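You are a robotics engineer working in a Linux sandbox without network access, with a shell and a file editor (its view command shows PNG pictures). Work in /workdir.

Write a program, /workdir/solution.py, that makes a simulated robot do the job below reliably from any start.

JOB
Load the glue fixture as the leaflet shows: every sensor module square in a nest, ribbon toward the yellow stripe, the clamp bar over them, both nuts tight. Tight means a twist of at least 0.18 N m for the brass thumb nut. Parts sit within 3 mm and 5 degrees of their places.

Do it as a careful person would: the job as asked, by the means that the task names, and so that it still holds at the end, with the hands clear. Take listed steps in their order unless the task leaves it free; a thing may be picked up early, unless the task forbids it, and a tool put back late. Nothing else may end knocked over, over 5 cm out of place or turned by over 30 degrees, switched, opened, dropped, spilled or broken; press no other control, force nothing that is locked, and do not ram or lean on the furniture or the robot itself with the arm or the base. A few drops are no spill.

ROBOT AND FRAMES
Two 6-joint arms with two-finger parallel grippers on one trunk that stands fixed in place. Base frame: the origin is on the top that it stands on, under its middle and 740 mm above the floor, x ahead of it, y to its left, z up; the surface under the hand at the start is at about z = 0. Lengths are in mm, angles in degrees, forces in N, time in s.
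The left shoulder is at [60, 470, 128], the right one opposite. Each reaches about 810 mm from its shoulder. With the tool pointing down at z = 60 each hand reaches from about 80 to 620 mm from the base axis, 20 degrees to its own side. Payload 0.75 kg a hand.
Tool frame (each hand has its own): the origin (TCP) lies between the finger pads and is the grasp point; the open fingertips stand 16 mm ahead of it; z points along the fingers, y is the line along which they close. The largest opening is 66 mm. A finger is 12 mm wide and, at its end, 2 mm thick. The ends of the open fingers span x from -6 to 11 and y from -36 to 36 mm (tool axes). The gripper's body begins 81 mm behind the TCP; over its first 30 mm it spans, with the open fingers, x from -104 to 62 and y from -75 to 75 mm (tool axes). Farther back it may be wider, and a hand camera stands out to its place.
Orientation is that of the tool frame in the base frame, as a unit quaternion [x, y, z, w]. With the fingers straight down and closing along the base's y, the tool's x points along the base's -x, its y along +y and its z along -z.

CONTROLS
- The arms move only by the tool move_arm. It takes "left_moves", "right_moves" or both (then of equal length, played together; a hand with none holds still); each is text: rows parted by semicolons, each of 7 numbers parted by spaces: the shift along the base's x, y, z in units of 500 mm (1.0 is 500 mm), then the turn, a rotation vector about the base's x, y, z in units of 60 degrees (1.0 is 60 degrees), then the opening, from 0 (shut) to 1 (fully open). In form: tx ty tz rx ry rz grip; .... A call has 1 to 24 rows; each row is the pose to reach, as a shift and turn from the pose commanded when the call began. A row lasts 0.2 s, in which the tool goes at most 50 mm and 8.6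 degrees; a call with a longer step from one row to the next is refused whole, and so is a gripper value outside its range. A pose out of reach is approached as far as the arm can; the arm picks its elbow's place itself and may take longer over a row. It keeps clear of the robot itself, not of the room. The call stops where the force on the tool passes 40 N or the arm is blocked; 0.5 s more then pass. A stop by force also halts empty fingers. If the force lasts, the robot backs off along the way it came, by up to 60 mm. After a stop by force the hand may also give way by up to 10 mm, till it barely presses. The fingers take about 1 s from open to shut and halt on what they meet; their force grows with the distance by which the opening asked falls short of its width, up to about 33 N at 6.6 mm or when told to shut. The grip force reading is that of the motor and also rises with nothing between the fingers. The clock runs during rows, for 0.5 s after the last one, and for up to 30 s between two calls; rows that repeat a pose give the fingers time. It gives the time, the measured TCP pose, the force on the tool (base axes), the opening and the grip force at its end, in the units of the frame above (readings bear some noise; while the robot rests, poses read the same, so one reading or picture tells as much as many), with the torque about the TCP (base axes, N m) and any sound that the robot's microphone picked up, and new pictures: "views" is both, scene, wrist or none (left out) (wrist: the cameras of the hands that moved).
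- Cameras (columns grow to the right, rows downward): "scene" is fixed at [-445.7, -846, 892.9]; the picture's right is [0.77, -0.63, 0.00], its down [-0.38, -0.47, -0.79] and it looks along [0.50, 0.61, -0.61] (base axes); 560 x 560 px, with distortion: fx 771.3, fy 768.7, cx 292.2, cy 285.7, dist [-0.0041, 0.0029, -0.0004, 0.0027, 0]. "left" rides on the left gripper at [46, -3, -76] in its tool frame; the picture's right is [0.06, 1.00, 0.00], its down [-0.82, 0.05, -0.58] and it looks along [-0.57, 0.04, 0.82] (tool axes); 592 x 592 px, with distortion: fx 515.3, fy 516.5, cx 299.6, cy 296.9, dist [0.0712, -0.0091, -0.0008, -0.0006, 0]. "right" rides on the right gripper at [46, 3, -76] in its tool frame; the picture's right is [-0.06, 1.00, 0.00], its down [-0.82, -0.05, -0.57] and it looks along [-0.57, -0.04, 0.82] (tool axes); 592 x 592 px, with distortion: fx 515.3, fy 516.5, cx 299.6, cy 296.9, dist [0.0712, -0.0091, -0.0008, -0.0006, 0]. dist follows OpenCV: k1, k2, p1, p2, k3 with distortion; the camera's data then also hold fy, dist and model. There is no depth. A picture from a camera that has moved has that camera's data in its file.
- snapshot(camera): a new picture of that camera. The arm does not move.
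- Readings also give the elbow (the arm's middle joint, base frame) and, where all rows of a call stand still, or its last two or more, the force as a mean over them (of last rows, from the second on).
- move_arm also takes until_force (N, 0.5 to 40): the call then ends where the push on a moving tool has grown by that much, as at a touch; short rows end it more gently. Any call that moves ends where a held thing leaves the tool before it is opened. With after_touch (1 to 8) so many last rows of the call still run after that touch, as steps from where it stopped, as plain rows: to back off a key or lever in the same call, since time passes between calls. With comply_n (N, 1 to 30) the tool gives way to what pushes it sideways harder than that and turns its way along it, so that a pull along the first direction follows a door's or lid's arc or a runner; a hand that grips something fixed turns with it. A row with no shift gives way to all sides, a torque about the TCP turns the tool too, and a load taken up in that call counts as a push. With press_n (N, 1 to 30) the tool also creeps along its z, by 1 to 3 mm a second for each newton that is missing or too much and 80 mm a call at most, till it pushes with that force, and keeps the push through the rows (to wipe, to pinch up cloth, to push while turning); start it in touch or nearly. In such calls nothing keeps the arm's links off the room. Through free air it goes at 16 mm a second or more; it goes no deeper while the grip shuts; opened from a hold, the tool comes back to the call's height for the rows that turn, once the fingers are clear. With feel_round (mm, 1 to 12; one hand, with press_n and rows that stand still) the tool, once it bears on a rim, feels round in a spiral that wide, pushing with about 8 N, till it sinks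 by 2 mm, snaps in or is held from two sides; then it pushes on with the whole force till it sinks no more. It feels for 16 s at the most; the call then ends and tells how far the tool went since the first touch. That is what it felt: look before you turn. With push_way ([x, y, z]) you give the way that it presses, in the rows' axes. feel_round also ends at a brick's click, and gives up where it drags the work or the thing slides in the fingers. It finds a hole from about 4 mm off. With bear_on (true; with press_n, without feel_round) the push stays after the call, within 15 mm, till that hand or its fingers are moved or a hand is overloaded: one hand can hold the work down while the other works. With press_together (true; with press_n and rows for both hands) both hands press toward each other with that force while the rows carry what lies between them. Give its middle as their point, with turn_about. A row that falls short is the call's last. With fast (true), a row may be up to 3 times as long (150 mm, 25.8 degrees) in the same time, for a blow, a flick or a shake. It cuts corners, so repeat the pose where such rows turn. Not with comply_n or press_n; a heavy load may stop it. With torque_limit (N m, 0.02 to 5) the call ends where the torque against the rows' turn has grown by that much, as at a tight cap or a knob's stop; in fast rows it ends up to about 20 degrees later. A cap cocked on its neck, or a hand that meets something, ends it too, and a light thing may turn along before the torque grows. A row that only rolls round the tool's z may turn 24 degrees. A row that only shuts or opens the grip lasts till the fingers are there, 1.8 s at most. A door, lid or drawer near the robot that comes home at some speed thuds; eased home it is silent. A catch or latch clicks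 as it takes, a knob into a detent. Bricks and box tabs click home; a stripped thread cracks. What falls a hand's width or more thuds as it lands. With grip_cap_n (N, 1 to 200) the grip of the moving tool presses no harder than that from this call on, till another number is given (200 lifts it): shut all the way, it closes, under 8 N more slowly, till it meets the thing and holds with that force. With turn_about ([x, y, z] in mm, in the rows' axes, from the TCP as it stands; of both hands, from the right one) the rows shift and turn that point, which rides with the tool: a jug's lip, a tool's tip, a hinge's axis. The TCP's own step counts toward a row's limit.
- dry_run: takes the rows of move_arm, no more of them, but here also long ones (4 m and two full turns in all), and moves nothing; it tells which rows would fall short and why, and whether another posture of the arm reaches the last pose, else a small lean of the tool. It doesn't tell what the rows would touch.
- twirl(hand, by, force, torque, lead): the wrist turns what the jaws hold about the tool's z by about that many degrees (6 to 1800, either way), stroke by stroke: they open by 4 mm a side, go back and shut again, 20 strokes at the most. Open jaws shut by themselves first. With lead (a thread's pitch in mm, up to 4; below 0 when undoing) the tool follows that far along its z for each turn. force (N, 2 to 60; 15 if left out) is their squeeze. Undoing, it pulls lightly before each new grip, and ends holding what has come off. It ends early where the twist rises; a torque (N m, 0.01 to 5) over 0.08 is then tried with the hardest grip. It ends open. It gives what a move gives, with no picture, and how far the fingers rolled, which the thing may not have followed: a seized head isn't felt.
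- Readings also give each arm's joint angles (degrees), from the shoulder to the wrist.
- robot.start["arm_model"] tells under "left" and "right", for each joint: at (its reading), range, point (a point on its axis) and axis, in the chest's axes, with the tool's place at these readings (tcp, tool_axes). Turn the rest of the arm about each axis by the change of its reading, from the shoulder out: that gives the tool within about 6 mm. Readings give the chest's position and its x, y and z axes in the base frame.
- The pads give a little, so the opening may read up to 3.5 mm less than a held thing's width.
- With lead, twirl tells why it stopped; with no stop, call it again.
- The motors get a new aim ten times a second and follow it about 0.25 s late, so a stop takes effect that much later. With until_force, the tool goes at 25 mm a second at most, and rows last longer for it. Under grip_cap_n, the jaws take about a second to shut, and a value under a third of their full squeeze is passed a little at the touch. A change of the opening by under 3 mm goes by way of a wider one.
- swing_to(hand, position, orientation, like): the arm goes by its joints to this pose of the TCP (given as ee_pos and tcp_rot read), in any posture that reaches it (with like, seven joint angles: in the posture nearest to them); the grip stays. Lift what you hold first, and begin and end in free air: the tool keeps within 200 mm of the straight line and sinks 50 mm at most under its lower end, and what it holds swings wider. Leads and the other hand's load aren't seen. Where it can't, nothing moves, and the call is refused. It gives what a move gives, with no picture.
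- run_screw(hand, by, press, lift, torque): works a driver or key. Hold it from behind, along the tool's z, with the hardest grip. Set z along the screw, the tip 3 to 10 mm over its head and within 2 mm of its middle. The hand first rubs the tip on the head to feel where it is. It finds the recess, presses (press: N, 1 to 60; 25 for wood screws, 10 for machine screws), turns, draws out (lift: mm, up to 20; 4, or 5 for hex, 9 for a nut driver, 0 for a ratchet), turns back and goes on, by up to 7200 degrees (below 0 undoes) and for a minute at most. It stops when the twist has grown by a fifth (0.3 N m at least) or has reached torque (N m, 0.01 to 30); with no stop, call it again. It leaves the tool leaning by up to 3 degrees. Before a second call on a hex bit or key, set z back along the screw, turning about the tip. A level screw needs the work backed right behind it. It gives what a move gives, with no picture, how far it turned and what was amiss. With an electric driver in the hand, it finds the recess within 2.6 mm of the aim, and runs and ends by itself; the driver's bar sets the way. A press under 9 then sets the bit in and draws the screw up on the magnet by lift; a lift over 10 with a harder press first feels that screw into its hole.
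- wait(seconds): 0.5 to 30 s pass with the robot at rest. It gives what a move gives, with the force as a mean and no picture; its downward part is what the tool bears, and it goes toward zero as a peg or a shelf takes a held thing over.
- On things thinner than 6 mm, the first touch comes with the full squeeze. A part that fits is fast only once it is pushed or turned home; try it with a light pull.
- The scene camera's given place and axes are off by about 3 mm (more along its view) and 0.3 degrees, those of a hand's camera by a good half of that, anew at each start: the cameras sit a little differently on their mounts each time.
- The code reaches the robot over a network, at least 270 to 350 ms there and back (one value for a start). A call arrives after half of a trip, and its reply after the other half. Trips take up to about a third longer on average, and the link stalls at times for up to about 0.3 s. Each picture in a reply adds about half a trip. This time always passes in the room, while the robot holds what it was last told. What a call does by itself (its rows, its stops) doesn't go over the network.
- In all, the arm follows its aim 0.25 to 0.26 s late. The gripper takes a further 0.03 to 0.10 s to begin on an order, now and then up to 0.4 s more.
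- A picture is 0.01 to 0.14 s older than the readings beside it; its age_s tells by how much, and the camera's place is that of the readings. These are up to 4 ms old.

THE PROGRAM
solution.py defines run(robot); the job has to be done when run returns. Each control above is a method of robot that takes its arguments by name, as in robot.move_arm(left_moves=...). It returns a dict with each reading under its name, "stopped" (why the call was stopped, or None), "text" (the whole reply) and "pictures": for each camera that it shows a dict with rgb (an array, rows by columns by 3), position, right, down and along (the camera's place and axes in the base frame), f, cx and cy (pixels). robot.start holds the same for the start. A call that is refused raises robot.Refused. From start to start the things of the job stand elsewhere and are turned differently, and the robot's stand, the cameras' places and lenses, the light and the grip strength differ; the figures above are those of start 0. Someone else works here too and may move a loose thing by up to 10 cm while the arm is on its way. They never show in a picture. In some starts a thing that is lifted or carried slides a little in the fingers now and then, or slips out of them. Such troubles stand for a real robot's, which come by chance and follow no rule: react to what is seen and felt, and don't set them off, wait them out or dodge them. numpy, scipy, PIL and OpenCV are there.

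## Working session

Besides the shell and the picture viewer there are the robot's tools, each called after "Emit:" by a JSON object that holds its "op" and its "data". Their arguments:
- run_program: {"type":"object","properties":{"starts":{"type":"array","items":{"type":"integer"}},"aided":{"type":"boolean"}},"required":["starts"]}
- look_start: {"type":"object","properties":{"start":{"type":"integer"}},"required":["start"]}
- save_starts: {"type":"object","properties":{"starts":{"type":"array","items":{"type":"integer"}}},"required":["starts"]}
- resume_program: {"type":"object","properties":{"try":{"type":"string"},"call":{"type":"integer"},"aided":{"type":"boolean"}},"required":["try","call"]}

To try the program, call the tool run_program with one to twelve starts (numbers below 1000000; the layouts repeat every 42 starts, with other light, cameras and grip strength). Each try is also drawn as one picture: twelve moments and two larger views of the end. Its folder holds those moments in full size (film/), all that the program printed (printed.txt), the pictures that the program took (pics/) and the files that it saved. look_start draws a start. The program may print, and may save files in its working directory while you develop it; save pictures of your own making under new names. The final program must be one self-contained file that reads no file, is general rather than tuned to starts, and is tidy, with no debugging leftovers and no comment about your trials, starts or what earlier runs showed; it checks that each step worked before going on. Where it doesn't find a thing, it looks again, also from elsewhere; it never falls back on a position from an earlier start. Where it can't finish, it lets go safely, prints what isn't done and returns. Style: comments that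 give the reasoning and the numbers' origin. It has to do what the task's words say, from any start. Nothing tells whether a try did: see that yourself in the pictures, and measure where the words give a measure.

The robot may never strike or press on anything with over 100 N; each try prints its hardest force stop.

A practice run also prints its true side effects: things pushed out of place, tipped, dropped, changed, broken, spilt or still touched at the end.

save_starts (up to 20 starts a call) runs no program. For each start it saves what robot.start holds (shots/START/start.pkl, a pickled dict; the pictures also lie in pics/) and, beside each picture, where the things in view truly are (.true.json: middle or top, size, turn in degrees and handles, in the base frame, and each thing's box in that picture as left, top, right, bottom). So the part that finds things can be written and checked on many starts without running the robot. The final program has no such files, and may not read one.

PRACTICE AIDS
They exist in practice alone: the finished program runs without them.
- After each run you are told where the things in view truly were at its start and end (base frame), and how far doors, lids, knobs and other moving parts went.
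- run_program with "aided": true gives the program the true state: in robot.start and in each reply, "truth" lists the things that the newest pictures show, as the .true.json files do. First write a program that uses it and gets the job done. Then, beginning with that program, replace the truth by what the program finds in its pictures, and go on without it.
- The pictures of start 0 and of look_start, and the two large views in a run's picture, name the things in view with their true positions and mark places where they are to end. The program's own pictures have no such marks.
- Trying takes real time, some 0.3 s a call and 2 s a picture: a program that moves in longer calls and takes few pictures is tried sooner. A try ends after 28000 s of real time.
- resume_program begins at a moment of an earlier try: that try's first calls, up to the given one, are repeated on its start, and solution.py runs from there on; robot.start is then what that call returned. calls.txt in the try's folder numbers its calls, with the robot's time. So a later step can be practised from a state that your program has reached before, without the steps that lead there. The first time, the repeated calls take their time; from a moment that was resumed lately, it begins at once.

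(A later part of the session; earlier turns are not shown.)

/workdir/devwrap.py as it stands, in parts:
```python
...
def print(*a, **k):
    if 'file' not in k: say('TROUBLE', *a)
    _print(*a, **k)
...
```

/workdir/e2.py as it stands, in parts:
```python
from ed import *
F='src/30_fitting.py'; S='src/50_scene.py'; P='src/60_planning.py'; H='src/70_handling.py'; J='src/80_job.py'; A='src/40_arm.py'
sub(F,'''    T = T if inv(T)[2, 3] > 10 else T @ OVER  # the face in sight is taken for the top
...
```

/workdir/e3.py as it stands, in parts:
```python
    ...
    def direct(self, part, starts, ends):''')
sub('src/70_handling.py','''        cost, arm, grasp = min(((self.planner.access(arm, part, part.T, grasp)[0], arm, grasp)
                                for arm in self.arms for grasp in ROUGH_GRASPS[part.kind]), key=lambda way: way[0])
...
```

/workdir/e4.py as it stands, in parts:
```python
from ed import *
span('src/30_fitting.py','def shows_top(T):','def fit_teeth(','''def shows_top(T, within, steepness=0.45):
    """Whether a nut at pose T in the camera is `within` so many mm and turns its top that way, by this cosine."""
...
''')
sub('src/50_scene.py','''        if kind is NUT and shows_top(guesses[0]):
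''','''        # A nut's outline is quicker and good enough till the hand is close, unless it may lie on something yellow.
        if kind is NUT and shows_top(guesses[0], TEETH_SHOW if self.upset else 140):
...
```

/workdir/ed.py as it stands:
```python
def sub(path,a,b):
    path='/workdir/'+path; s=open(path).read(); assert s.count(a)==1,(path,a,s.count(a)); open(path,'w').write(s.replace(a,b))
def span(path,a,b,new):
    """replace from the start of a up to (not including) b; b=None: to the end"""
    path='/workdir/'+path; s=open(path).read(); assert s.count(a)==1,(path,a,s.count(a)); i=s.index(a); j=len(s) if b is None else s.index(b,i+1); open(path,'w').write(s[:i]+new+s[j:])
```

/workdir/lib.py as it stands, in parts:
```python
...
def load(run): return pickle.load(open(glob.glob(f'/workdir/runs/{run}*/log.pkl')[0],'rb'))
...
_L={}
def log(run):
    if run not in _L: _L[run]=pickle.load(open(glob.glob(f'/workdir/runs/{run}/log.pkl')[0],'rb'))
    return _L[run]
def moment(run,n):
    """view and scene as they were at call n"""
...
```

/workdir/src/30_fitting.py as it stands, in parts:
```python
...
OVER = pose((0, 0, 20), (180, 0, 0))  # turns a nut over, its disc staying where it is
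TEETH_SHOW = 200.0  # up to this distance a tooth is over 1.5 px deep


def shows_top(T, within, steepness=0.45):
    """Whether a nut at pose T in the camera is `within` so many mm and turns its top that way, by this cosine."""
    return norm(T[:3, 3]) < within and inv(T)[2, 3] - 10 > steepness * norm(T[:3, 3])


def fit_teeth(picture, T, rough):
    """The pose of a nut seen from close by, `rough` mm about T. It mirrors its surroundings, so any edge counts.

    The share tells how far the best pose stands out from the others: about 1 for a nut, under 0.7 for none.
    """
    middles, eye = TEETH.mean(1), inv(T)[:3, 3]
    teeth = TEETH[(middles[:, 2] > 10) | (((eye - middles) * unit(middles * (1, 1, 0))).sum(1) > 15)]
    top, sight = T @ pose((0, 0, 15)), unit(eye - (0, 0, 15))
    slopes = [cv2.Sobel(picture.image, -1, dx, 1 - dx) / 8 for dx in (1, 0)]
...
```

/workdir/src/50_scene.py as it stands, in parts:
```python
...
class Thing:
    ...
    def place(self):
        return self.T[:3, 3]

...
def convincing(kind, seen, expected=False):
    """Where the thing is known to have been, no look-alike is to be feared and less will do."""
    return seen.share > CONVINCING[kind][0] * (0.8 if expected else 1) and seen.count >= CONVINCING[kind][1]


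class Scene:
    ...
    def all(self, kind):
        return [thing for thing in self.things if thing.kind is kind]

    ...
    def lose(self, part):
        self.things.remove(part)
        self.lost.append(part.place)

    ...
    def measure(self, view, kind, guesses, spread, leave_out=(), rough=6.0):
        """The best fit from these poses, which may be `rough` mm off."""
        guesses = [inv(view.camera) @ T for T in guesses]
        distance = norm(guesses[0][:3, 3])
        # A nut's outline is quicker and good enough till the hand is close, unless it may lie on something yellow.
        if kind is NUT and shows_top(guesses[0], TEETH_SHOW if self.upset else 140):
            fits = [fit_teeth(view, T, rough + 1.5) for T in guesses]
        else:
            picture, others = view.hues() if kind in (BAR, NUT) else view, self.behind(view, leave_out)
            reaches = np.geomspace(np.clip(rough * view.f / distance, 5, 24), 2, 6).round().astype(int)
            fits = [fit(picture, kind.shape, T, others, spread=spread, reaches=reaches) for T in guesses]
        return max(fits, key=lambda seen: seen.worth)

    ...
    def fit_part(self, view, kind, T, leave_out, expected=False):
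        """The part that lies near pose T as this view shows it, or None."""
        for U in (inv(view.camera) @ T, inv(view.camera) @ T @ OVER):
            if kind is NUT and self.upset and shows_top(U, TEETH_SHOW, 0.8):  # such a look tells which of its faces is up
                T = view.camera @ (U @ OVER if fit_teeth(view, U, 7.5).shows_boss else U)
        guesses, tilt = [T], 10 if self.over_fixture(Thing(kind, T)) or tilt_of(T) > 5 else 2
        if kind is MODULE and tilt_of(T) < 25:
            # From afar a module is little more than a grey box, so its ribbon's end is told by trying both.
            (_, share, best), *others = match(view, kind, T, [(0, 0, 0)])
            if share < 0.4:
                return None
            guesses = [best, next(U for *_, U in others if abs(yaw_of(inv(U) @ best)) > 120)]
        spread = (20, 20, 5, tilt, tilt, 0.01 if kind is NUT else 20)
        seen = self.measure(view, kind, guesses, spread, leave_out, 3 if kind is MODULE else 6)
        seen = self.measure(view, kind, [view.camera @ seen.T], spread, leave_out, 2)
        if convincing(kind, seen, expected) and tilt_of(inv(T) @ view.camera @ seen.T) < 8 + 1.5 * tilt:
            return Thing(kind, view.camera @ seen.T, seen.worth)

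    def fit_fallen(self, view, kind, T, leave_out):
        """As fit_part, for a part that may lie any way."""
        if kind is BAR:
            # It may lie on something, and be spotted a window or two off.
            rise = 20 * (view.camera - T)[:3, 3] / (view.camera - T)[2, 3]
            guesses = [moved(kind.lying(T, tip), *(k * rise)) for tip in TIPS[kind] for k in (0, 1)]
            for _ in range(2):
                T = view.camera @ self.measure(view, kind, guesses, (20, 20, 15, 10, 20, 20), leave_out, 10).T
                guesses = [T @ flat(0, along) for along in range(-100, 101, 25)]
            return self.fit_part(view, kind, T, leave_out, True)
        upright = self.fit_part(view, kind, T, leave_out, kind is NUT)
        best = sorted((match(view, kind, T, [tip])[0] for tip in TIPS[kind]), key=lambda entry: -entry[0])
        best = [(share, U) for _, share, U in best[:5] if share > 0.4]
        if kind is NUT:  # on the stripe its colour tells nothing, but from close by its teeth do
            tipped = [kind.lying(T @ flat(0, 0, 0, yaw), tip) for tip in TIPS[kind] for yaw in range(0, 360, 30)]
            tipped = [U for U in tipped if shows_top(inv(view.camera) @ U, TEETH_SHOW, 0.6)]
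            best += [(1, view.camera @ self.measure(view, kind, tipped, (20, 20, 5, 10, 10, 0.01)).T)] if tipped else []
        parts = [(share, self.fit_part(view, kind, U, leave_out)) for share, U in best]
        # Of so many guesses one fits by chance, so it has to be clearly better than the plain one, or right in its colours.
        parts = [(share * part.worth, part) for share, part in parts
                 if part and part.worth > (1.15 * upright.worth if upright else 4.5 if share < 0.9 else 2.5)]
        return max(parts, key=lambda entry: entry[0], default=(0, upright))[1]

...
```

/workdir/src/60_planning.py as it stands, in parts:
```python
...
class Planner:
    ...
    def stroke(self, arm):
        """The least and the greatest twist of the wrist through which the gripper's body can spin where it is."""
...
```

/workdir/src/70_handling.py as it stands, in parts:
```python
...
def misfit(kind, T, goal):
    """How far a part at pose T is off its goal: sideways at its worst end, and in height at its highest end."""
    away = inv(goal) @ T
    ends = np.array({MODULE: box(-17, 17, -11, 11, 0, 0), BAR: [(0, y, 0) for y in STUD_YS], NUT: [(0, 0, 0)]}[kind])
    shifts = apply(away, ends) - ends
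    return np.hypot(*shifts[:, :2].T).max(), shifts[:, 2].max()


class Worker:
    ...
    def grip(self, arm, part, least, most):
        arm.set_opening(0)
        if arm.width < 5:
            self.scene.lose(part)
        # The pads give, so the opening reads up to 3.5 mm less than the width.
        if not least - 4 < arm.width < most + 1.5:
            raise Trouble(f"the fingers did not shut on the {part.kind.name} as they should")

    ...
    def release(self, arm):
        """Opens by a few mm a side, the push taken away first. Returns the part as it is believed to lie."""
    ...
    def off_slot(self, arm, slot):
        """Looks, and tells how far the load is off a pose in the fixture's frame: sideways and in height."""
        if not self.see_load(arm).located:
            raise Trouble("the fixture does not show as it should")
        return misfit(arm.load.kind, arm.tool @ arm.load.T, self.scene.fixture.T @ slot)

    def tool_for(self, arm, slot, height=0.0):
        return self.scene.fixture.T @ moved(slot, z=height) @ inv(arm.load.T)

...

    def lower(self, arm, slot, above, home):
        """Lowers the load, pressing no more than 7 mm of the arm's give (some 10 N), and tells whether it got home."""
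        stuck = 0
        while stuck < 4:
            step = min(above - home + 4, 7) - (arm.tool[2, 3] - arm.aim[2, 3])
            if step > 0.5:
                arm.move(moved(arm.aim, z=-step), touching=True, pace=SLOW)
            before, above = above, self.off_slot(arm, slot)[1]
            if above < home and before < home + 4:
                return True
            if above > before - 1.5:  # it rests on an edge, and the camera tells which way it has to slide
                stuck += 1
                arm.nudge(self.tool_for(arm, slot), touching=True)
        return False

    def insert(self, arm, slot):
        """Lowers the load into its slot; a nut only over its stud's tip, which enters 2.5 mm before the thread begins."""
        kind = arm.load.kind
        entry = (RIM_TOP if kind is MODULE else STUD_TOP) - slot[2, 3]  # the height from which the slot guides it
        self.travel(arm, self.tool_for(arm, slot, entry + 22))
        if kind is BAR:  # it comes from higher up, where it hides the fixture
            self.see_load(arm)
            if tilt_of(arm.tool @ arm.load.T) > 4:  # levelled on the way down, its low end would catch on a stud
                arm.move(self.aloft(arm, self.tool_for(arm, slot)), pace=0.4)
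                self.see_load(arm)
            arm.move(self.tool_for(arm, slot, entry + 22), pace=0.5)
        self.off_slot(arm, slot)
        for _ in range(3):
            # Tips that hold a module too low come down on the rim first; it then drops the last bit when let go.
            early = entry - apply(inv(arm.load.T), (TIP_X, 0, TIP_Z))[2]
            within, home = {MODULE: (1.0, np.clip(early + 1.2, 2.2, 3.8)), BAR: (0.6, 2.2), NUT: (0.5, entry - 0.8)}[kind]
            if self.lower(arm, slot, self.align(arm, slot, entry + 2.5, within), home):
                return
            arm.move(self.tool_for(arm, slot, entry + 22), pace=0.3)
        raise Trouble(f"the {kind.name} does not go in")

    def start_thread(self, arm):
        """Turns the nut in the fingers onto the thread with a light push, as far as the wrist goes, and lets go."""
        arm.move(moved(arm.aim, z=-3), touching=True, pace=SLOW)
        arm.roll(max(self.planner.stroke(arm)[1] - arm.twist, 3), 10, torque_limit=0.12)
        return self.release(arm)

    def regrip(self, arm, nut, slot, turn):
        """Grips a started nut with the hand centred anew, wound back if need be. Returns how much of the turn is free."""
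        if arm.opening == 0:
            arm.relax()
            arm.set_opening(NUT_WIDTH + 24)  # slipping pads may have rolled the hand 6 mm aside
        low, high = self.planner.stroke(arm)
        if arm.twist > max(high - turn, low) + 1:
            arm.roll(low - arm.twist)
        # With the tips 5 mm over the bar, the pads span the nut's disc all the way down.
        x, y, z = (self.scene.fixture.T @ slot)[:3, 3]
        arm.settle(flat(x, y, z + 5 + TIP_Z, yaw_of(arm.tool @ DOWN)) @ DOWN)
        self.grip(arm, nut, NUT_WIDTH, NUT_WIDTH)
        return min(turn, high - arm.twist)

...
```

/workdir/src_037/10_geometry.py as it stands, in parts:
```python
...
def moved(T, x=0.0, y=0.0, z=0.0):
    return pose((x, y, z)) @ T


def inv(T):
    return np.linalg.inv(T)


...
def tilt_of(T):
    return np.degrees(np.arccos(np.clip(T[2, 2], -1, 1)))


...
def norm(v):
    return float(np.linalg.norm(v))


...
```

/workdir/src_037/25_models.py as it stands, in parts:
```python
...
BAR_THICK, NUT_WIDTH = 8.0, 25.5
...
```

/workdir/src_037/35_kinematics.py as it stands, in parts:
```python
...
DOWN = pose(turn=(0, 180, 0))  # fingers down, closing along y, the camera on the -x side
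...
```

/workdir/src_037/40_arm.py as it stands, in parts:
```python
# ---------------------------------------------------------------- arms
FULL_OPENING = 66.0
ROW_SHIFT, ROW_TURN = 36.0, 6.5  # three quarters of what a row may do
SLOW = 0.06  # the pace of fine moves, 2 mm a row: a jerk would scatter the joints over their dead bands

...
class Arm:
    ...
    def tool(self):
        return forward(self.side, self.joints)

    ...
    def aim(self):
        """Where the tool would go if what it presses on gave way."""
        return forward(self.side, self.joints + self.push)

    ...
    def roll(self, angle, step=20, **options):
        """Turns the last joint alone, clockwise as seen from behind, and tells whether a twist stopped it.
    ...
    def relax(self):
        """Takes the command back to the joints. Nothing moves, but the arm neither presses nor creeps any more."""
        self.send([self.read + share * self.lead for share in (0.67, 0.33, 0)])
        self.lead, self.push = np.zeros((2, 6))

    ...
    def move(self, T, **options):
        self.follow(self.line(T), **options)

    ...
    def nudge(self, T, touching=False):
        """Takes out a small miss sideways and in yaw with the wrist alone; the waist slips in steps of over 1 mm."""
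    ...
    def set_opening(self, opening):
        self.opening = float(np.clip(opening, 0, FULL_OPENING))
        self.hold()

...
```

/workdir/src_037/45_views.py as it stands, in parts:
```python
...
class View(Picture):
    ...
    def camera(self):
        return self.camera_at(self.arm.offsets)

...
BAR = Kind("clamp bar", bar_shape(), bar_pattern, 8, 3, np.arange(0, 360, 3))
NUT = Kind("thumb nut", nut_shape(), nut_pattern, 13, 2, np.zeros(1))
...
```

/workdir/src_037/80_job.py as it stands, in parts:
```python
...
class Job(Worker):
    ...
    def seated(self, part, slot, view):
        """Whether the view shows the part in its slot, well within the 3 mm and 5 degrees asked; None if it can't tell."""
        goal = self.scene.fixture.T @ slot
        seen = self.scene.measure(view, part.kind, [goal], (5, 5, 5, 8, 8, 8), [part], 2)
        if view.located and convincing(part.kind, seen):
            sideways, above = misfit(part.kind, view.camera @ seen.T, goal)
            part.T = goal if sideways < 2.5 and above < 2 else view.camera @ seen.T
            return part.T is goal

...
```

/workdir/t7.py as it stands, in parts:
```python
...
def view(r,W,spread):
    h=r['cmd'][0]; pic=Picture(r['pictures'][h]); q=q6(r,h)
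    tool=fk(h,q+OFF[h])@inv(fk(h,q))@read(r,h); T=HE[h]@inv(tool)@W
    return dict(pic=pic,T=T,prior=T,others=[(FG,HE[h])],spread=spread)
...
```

```bash
cd /workdir && cat > e5.py <<'EOF'
from ed import *
span('src/30_fitting.py','def shows_top(T, within','def fit_teeth(','''def shows_top(T, steepness=0.45):
    """Whether a nut at pose T in the camera turns its top that way (by this cosine), its teeth being 1.5 px deep or more."""
    return norm(T[:3, 3]) < 200 and inv(T)[2, 3] - 10 > steepness * norm(T[:3, 3])


''')
sub('src/30_fitting.py','''TEETH_SHOW = 200.0  # up to this distance a tooth is over 1.5 px deep
''','')
sub('src/50_scene.py','''        # A nut's outline is quicker and good enough till the hand is close, unless it may lie on something yellow.
        if kind is NUT and shows_top(guesses[0], TEETH_SHOW if self.upset else 140):
''','''        if kind is NUT and shows_top(guesses[0]):
''')
sub('src/50_scene.py','shows_top(U, TEETH_SHOW, 0.8)','shows_top(U, 0.8)')
sub('src/50_scene.py','U, TEETH_SHOW, 0.6)','U, 0.6)')
sub('src/40_arm.py','''FULL_OPENING = 66.0
''','''FULL_OPENING = 66.0
EMPTY = 7.0  # fingers that shut further hold nothing, or only a stud
''')
sub('src/70_handling.py','''        if arm.width < 5:
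            self.scene.lose(part)
''','''        if arm.width < EMPTY:
            self.scene.lose(part)
            self.scene.upset = True
''')
sub('src/80_job.py','arm.width < 5:','arm.width < EMPTY:')
span('src/70_handling.py','''    def lower(self, arm, slot, above, home):''','''    def insert(''','''    def lower(self, arm, slot, above, home):
        """Lowers the load, pressing no more than 7 mm of the arm's give (some 10 N), and tells whether it got home."""
        stuck = 0
        while stuck < 4:
            step = min(above - home + 4, 7) - (arm.tool[2, 3] - arm.aim[2, 3])
            if step > 0.5:
                arm.move(moved(arm.aim, z=-step), touching=True, pace=SLOW)
            before, (sideways, above) = above, self.off_slot(arm, slot)
            beside = arm.load.kind is NUT and sideways > 1.6  # with the stud in its bore it reads up to 1.2 mm
            if above < home and before < home + 4 and not beside:
                return True
            if above > before - 1.5 or beside:  # it rests on an edge, and the camera tells which way it has to slide
                stuck += 1
                arm.nudge(self.tool_for(arm, slot), touching=True)
        return False

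''')
sub('src/70_handling.py','''            arm.move(self.tool_for(arm, slot, entry + 22), pace=0.3)
        raise''','''            arm.move(moved(arm.tool, z=20), pace=0.3)
            if kind is NUT and tilt_of(arm.load.T @ DOWN) > 5:
                break  # it has swung in the fingers, and would wobble when spun
            arm.move(self.tool_for(arm, slot, entry + 22), pace=0.3)
        raise''')
span('src/70_handling.py','''    def start_thread(self, arm):''','''        low, high = self.planner.stroke(arm)
        if arm.twist > max''','''    def start_thread(self, arm):
        """Turns the nut in the fingers onto the thread with a light push, by a third of a turn or more, and lets go."""
        low, high = self.planner.stroke(arm)
        if arm.twist > max(high - 100, low):
            arm.roll(max(high - 130, low) - arm.twist, 10)  # the stud's tip keeps it centred meanwhile
        arm.move(moved(arm.aim, z=-3), touching=True, pace=SLOW)
        arm.roll(max(high - arm.twist, 3), 10, torque_limit=0.12)
        return self.release(arm)

    def regrip(self, arm, nut, slot, turn):
        """Grips a started nut with the hand centred anew, wound back if need be. Returns how much of the turn is free."""
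        if arm.opening == 0:
            arm.relax()
        arm.set_opening(NUT_WIDTH + 24)  # the hand may have rolled 6 mm aside
''')
sub('src/80_job.py','''        if view.located and convincing(part.kind, seen):
            sideways, above = misfit(part.kind, view.camera @ seen.T, goal)
            part.T = goal if sideways < 2.5 and above < 2 else view.camera @ seen.T
''','''        bar = part.kind is BAR  # it shows poorly against the dark mat, and the height of its ends is less sure
        if view.located and convincing(part.kind, seen, bar):
            sideways, above = misfit(part.kind, view.camera @ seen.T, goal)
            part.T = goal if sideways < 2.5 and above < (3 if bar else 2) else view.camera @ seen.T
''')
sub('src/80_job.py','in its slot, well within the 3 mm','in its slot, within the 3 mm')
EOF
python e5.py && cat > t49.py <<'EOF'
from lib import *
import re,os
from multiprocessing import Pool
def one(it):
    run,n=it
    V,S=moment(run,n); S.calibration=None
    t=[t for t in V.truth if 'nut' in t['name']]
    nuts=[p for p in S.all(NUT) if not p.placed]
    if not t or not nuts: return
    part=min(nuts,key=lambda p:norm(p.place-V.camera[:3,3]))
    nxt=[v for v in log(run)['views'] if v['n']>n][0]
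    seen=S.fit_part(V,NUT,part.T,[part],True)
    return '%s %d d%d '%(run,n,norm(part.place-V.camera[:3,3]))+('none' if seen is None else 'share %.2f moved %s z %.1f tilt %.1f'%(seen.worth/11.2,(seen.place-part.place).round(1),seen.place[2],tilt_of(seen.T)))
if __name__=='__main__':
    its=[]
    for r in sorted(os.listdir('runs')):
        if r[:3] in('034','035','039') and os.path.exists(f'runs/{r}/log.pkl'):
            ns=[v['n'] for v in log(r)['views']]
            for l in open(f'runs/{r}/dev.txt'):
                if 'PICK' in l and 'nut' in l:
                    k=int(l[1:].split()[0]); its+= [(r,n) for n in ns if n>k][:1]
    _L.clear() if 0 else None
    with Pool(2) as P: R=[r for r in P.map(one,its,chunksize=4) if r]
    print('\n'.join(R))
EOF
time python t49.py
```

```text
034_start12 221 d167 share 0.91 moved [ 2.4 -3.9  1.5] z -2.1 tilt 0.7
034_start12 338 d164 share 0.98 moved [-4.5 -4.6 -1.5] z -1.5 tilt 1.5
034_start18 344 d170 share 1.29 moved [-3.7  3.1  0.3] z -1.5 tilt 0.5
034_start18 485 d164 share 1.28 moved [1.1 4.2 1.4] z 1.1 tilt 1.3
034_start19 248 d164 share 1.61 moved [-0.   2.5  0.4] z -2.0 tilt 1.2
034_start19 360 d162 share 1.31 moved [-4.   3.3  1. ] z -2.2 tilt 1.6
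034_start20 349 d162 share 1.09 moved [-1.7  1.5  2.4] z 0.8 tilt 1.7
034_start20 613 d161 share 1.20 moved [ 1.6 -0.4  1.6] z 0.1 tilt 1.7
034_start20 647 d163 share 1.28 moved [-2.9 -3.8  9.4] z -0.3 tilt 1.9
034_start20 683 d162 share 1.09 moved [ 0.1 -0.3  0.7] z -0.4 tilt 1.3
034_start21 272 d161 share 1.08 moved [-2.3 -0.3  1.5] z 1.1 tilt 1.7
034_start21 301 d166 share 0.96 moved [ 0.2 -0.5  0.3] z 0.6 tilt 1.6
034_start21 417 d165 share 1.03 moved [-0.4  4.   3.5] z 1.8 tilt 1.3
034_start23 241 d167 share 0.99 moved [-1.5 -0.5  3.5] z 1.0 tilt 1.0
034_start23 379 d164 share 1.39 moved [-3.3  3.8 -1.3] z -2.6 tilt 1.4
034_start7 219 d166 share 1.27 moved [-6.8 -1.3  2.8] z -1.2 tilt 0.9
034_start7 248 d167 share 0.97 moved [-3.  -0.5  0.7] z 0.2 tilt 1.4
034_start7 571 d167 share 0.85 moved [0.5 0.2 4.4] z 0.3 tilt 1.4
035_start25 293 d163 share 0.92 moved [ 0.7 -0.5  0.6] z 1.3 tilt 1.6
035_start25 431 d165 share 1.05 moved [1.2 1.7 2.9] z 0.9 tilt 1.0
035_start26 248 d163 share 0.87 moved [-2.8 -2.4  0.8] z 1.2 tilt 1.6
035_start26 390 d173 share 0.98 moved [-3.6  1.5  2.1] z -0.4 tilt 1.5
035_start27 305 d174 share 1.46 moved [-1.4  2.6  2.4] z -1.7 tilt 0.6
035_start27 333 d168 share 1.01 moved [-0.8  0.4  0.4] z 0.1 tilt 1.4
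035_start27 441 d165 share 0.83 moved [ 1.  -0.6 -2.2] z 0.8 tilt 1.4
035_start28 284 d174 share 1.42 moved [-4.4 -0.1  5.4] z -2.3 tilt 1.1
035_start28 293 d172 share 1.48 moved [-1.6  1.4  2. ] z -1.9 tilt 0.8
035_start28 441 d164 share 1.06 moved [-1.8 -1.5 -1.1] z 0.1 tilt 1.3
035_start31 260 d165 share 0.85 moved [-2.5  1.7  3.8] z 1.1 tilt 1.3
035_start31 288 d164 share 1.02 moved [-0.5  0.6 -0.6] z -0.0 tilt 1.4
035_start31 452 d163 share 0.92 moved [-0.8  0.1  1.8] z 2.3 tilt 1.6
035_start32 215 d172 share 1.42 moved [-3.3  0.5  2.7] z -1.0 tilt 0.8
035_start32 245 d171 share 0.98 moved [-1.8  0.5  0.3] z 0.5 tilt 2.0
035_start32 351 d171 share 0.97 moved [-1.8  0.9  3. ] z 1.1 tilt 1.2
035_start33 319 d168 share 1.56 moved [-2.9  4.2  0. ] z -1.9 tilt 1.1
035_start33 442 d160 share 1.12 moved [-1.8  0.5 -0.3] z 0.5 tilt 1.2
039_start24 436 d173 share 1.44 moved [-4.8 -1.3  1.7] z -3.7 tilt 1.0
039_start24 814 d168 share 0.85 moved [-1.2 -0.8  1.3] z -0.7 tilt 0.9
039_start29 247 d167 share 1.03 moved [-3.4 -0.3  1.6] z -0.6 tilt 1.5
039_start29 387 d169 share 1.01 moved [-2.8  0.2  4.7] z 0.1 tilt 1.0
039_start34 264 d173 none
039_start34 393 d168 share 1.00 moved [-3.1 -0.4  4.3] z -1.2 tilt 1.9
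039_start35 288 d171 share 0.85 moved [-2.1 -1.   3.2] z -0.3 tilt 2.1
039_start35 400 d162 share 1.06 moved [-3.5  1.2  0.7] z -0.9 tilt 1.8
039_start37 275 d166 share 0.99 moved [-1.7  1.3  4.4] z 1.5 tilt 0.9
039_start37 692 d167 share 1.02 moved [-1.2  3.4  4.3] z 2.5 tilt 1.2
039_start38 228 d167 share 0.92 moved [-3.8 -4.7  0.9] z -2.3 tilt 2.0
039_start38 236 d162 none
039_start38 262 d166 share 0.92 moved [-3.6 -1.7  1.6] z 0.7 tilt 1.7
039_start38 375 d167 share 0.87 moved [-1.4  0.2  0.9] z -2.1 tilt 2.3
039_start38 379 d169 share 0.94 moved [-0.2 -1.5  1.9] z -2.4 tilt 1.9
039_start39 269 d160 none
039_start39 387 d163 share 0.82 moved [ 0.7 -2.9  0.1] z -0.3 tilt 0.6
039_start40 264 d173 share 1.04 moved [-4.8  2.1  1.5] z -1.0 tilt 1.8
039_start40 290 d169 share 1.01 moved [-2.7 -0.1  0.3] z 0.8 tilt 1.2
039_start40 397 d172 share 1.00 moved [-1.4 -0.3  3.1] z 0.3 tilt 1.4
039_start41 293 d167 share 1.16 moved [-3.8 -0.1  2.3] z -0.9 tilt 1.6
039_start41 322 d171 share 1.04 moved [-1.8 -3.8  2.8] z 0.6 tilt 0.9
039_start41 465 d162 share 0.96 moved [-0.6  0.2  1.3] z 1.3 tilt 1.3
039_start41 484 d151 share 0.89 moved [-0.2  0.8  0. ] z 12.6 tilt 2.3
real	0m30.427s
user	0m51.332s
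sys	0m3.833s
```

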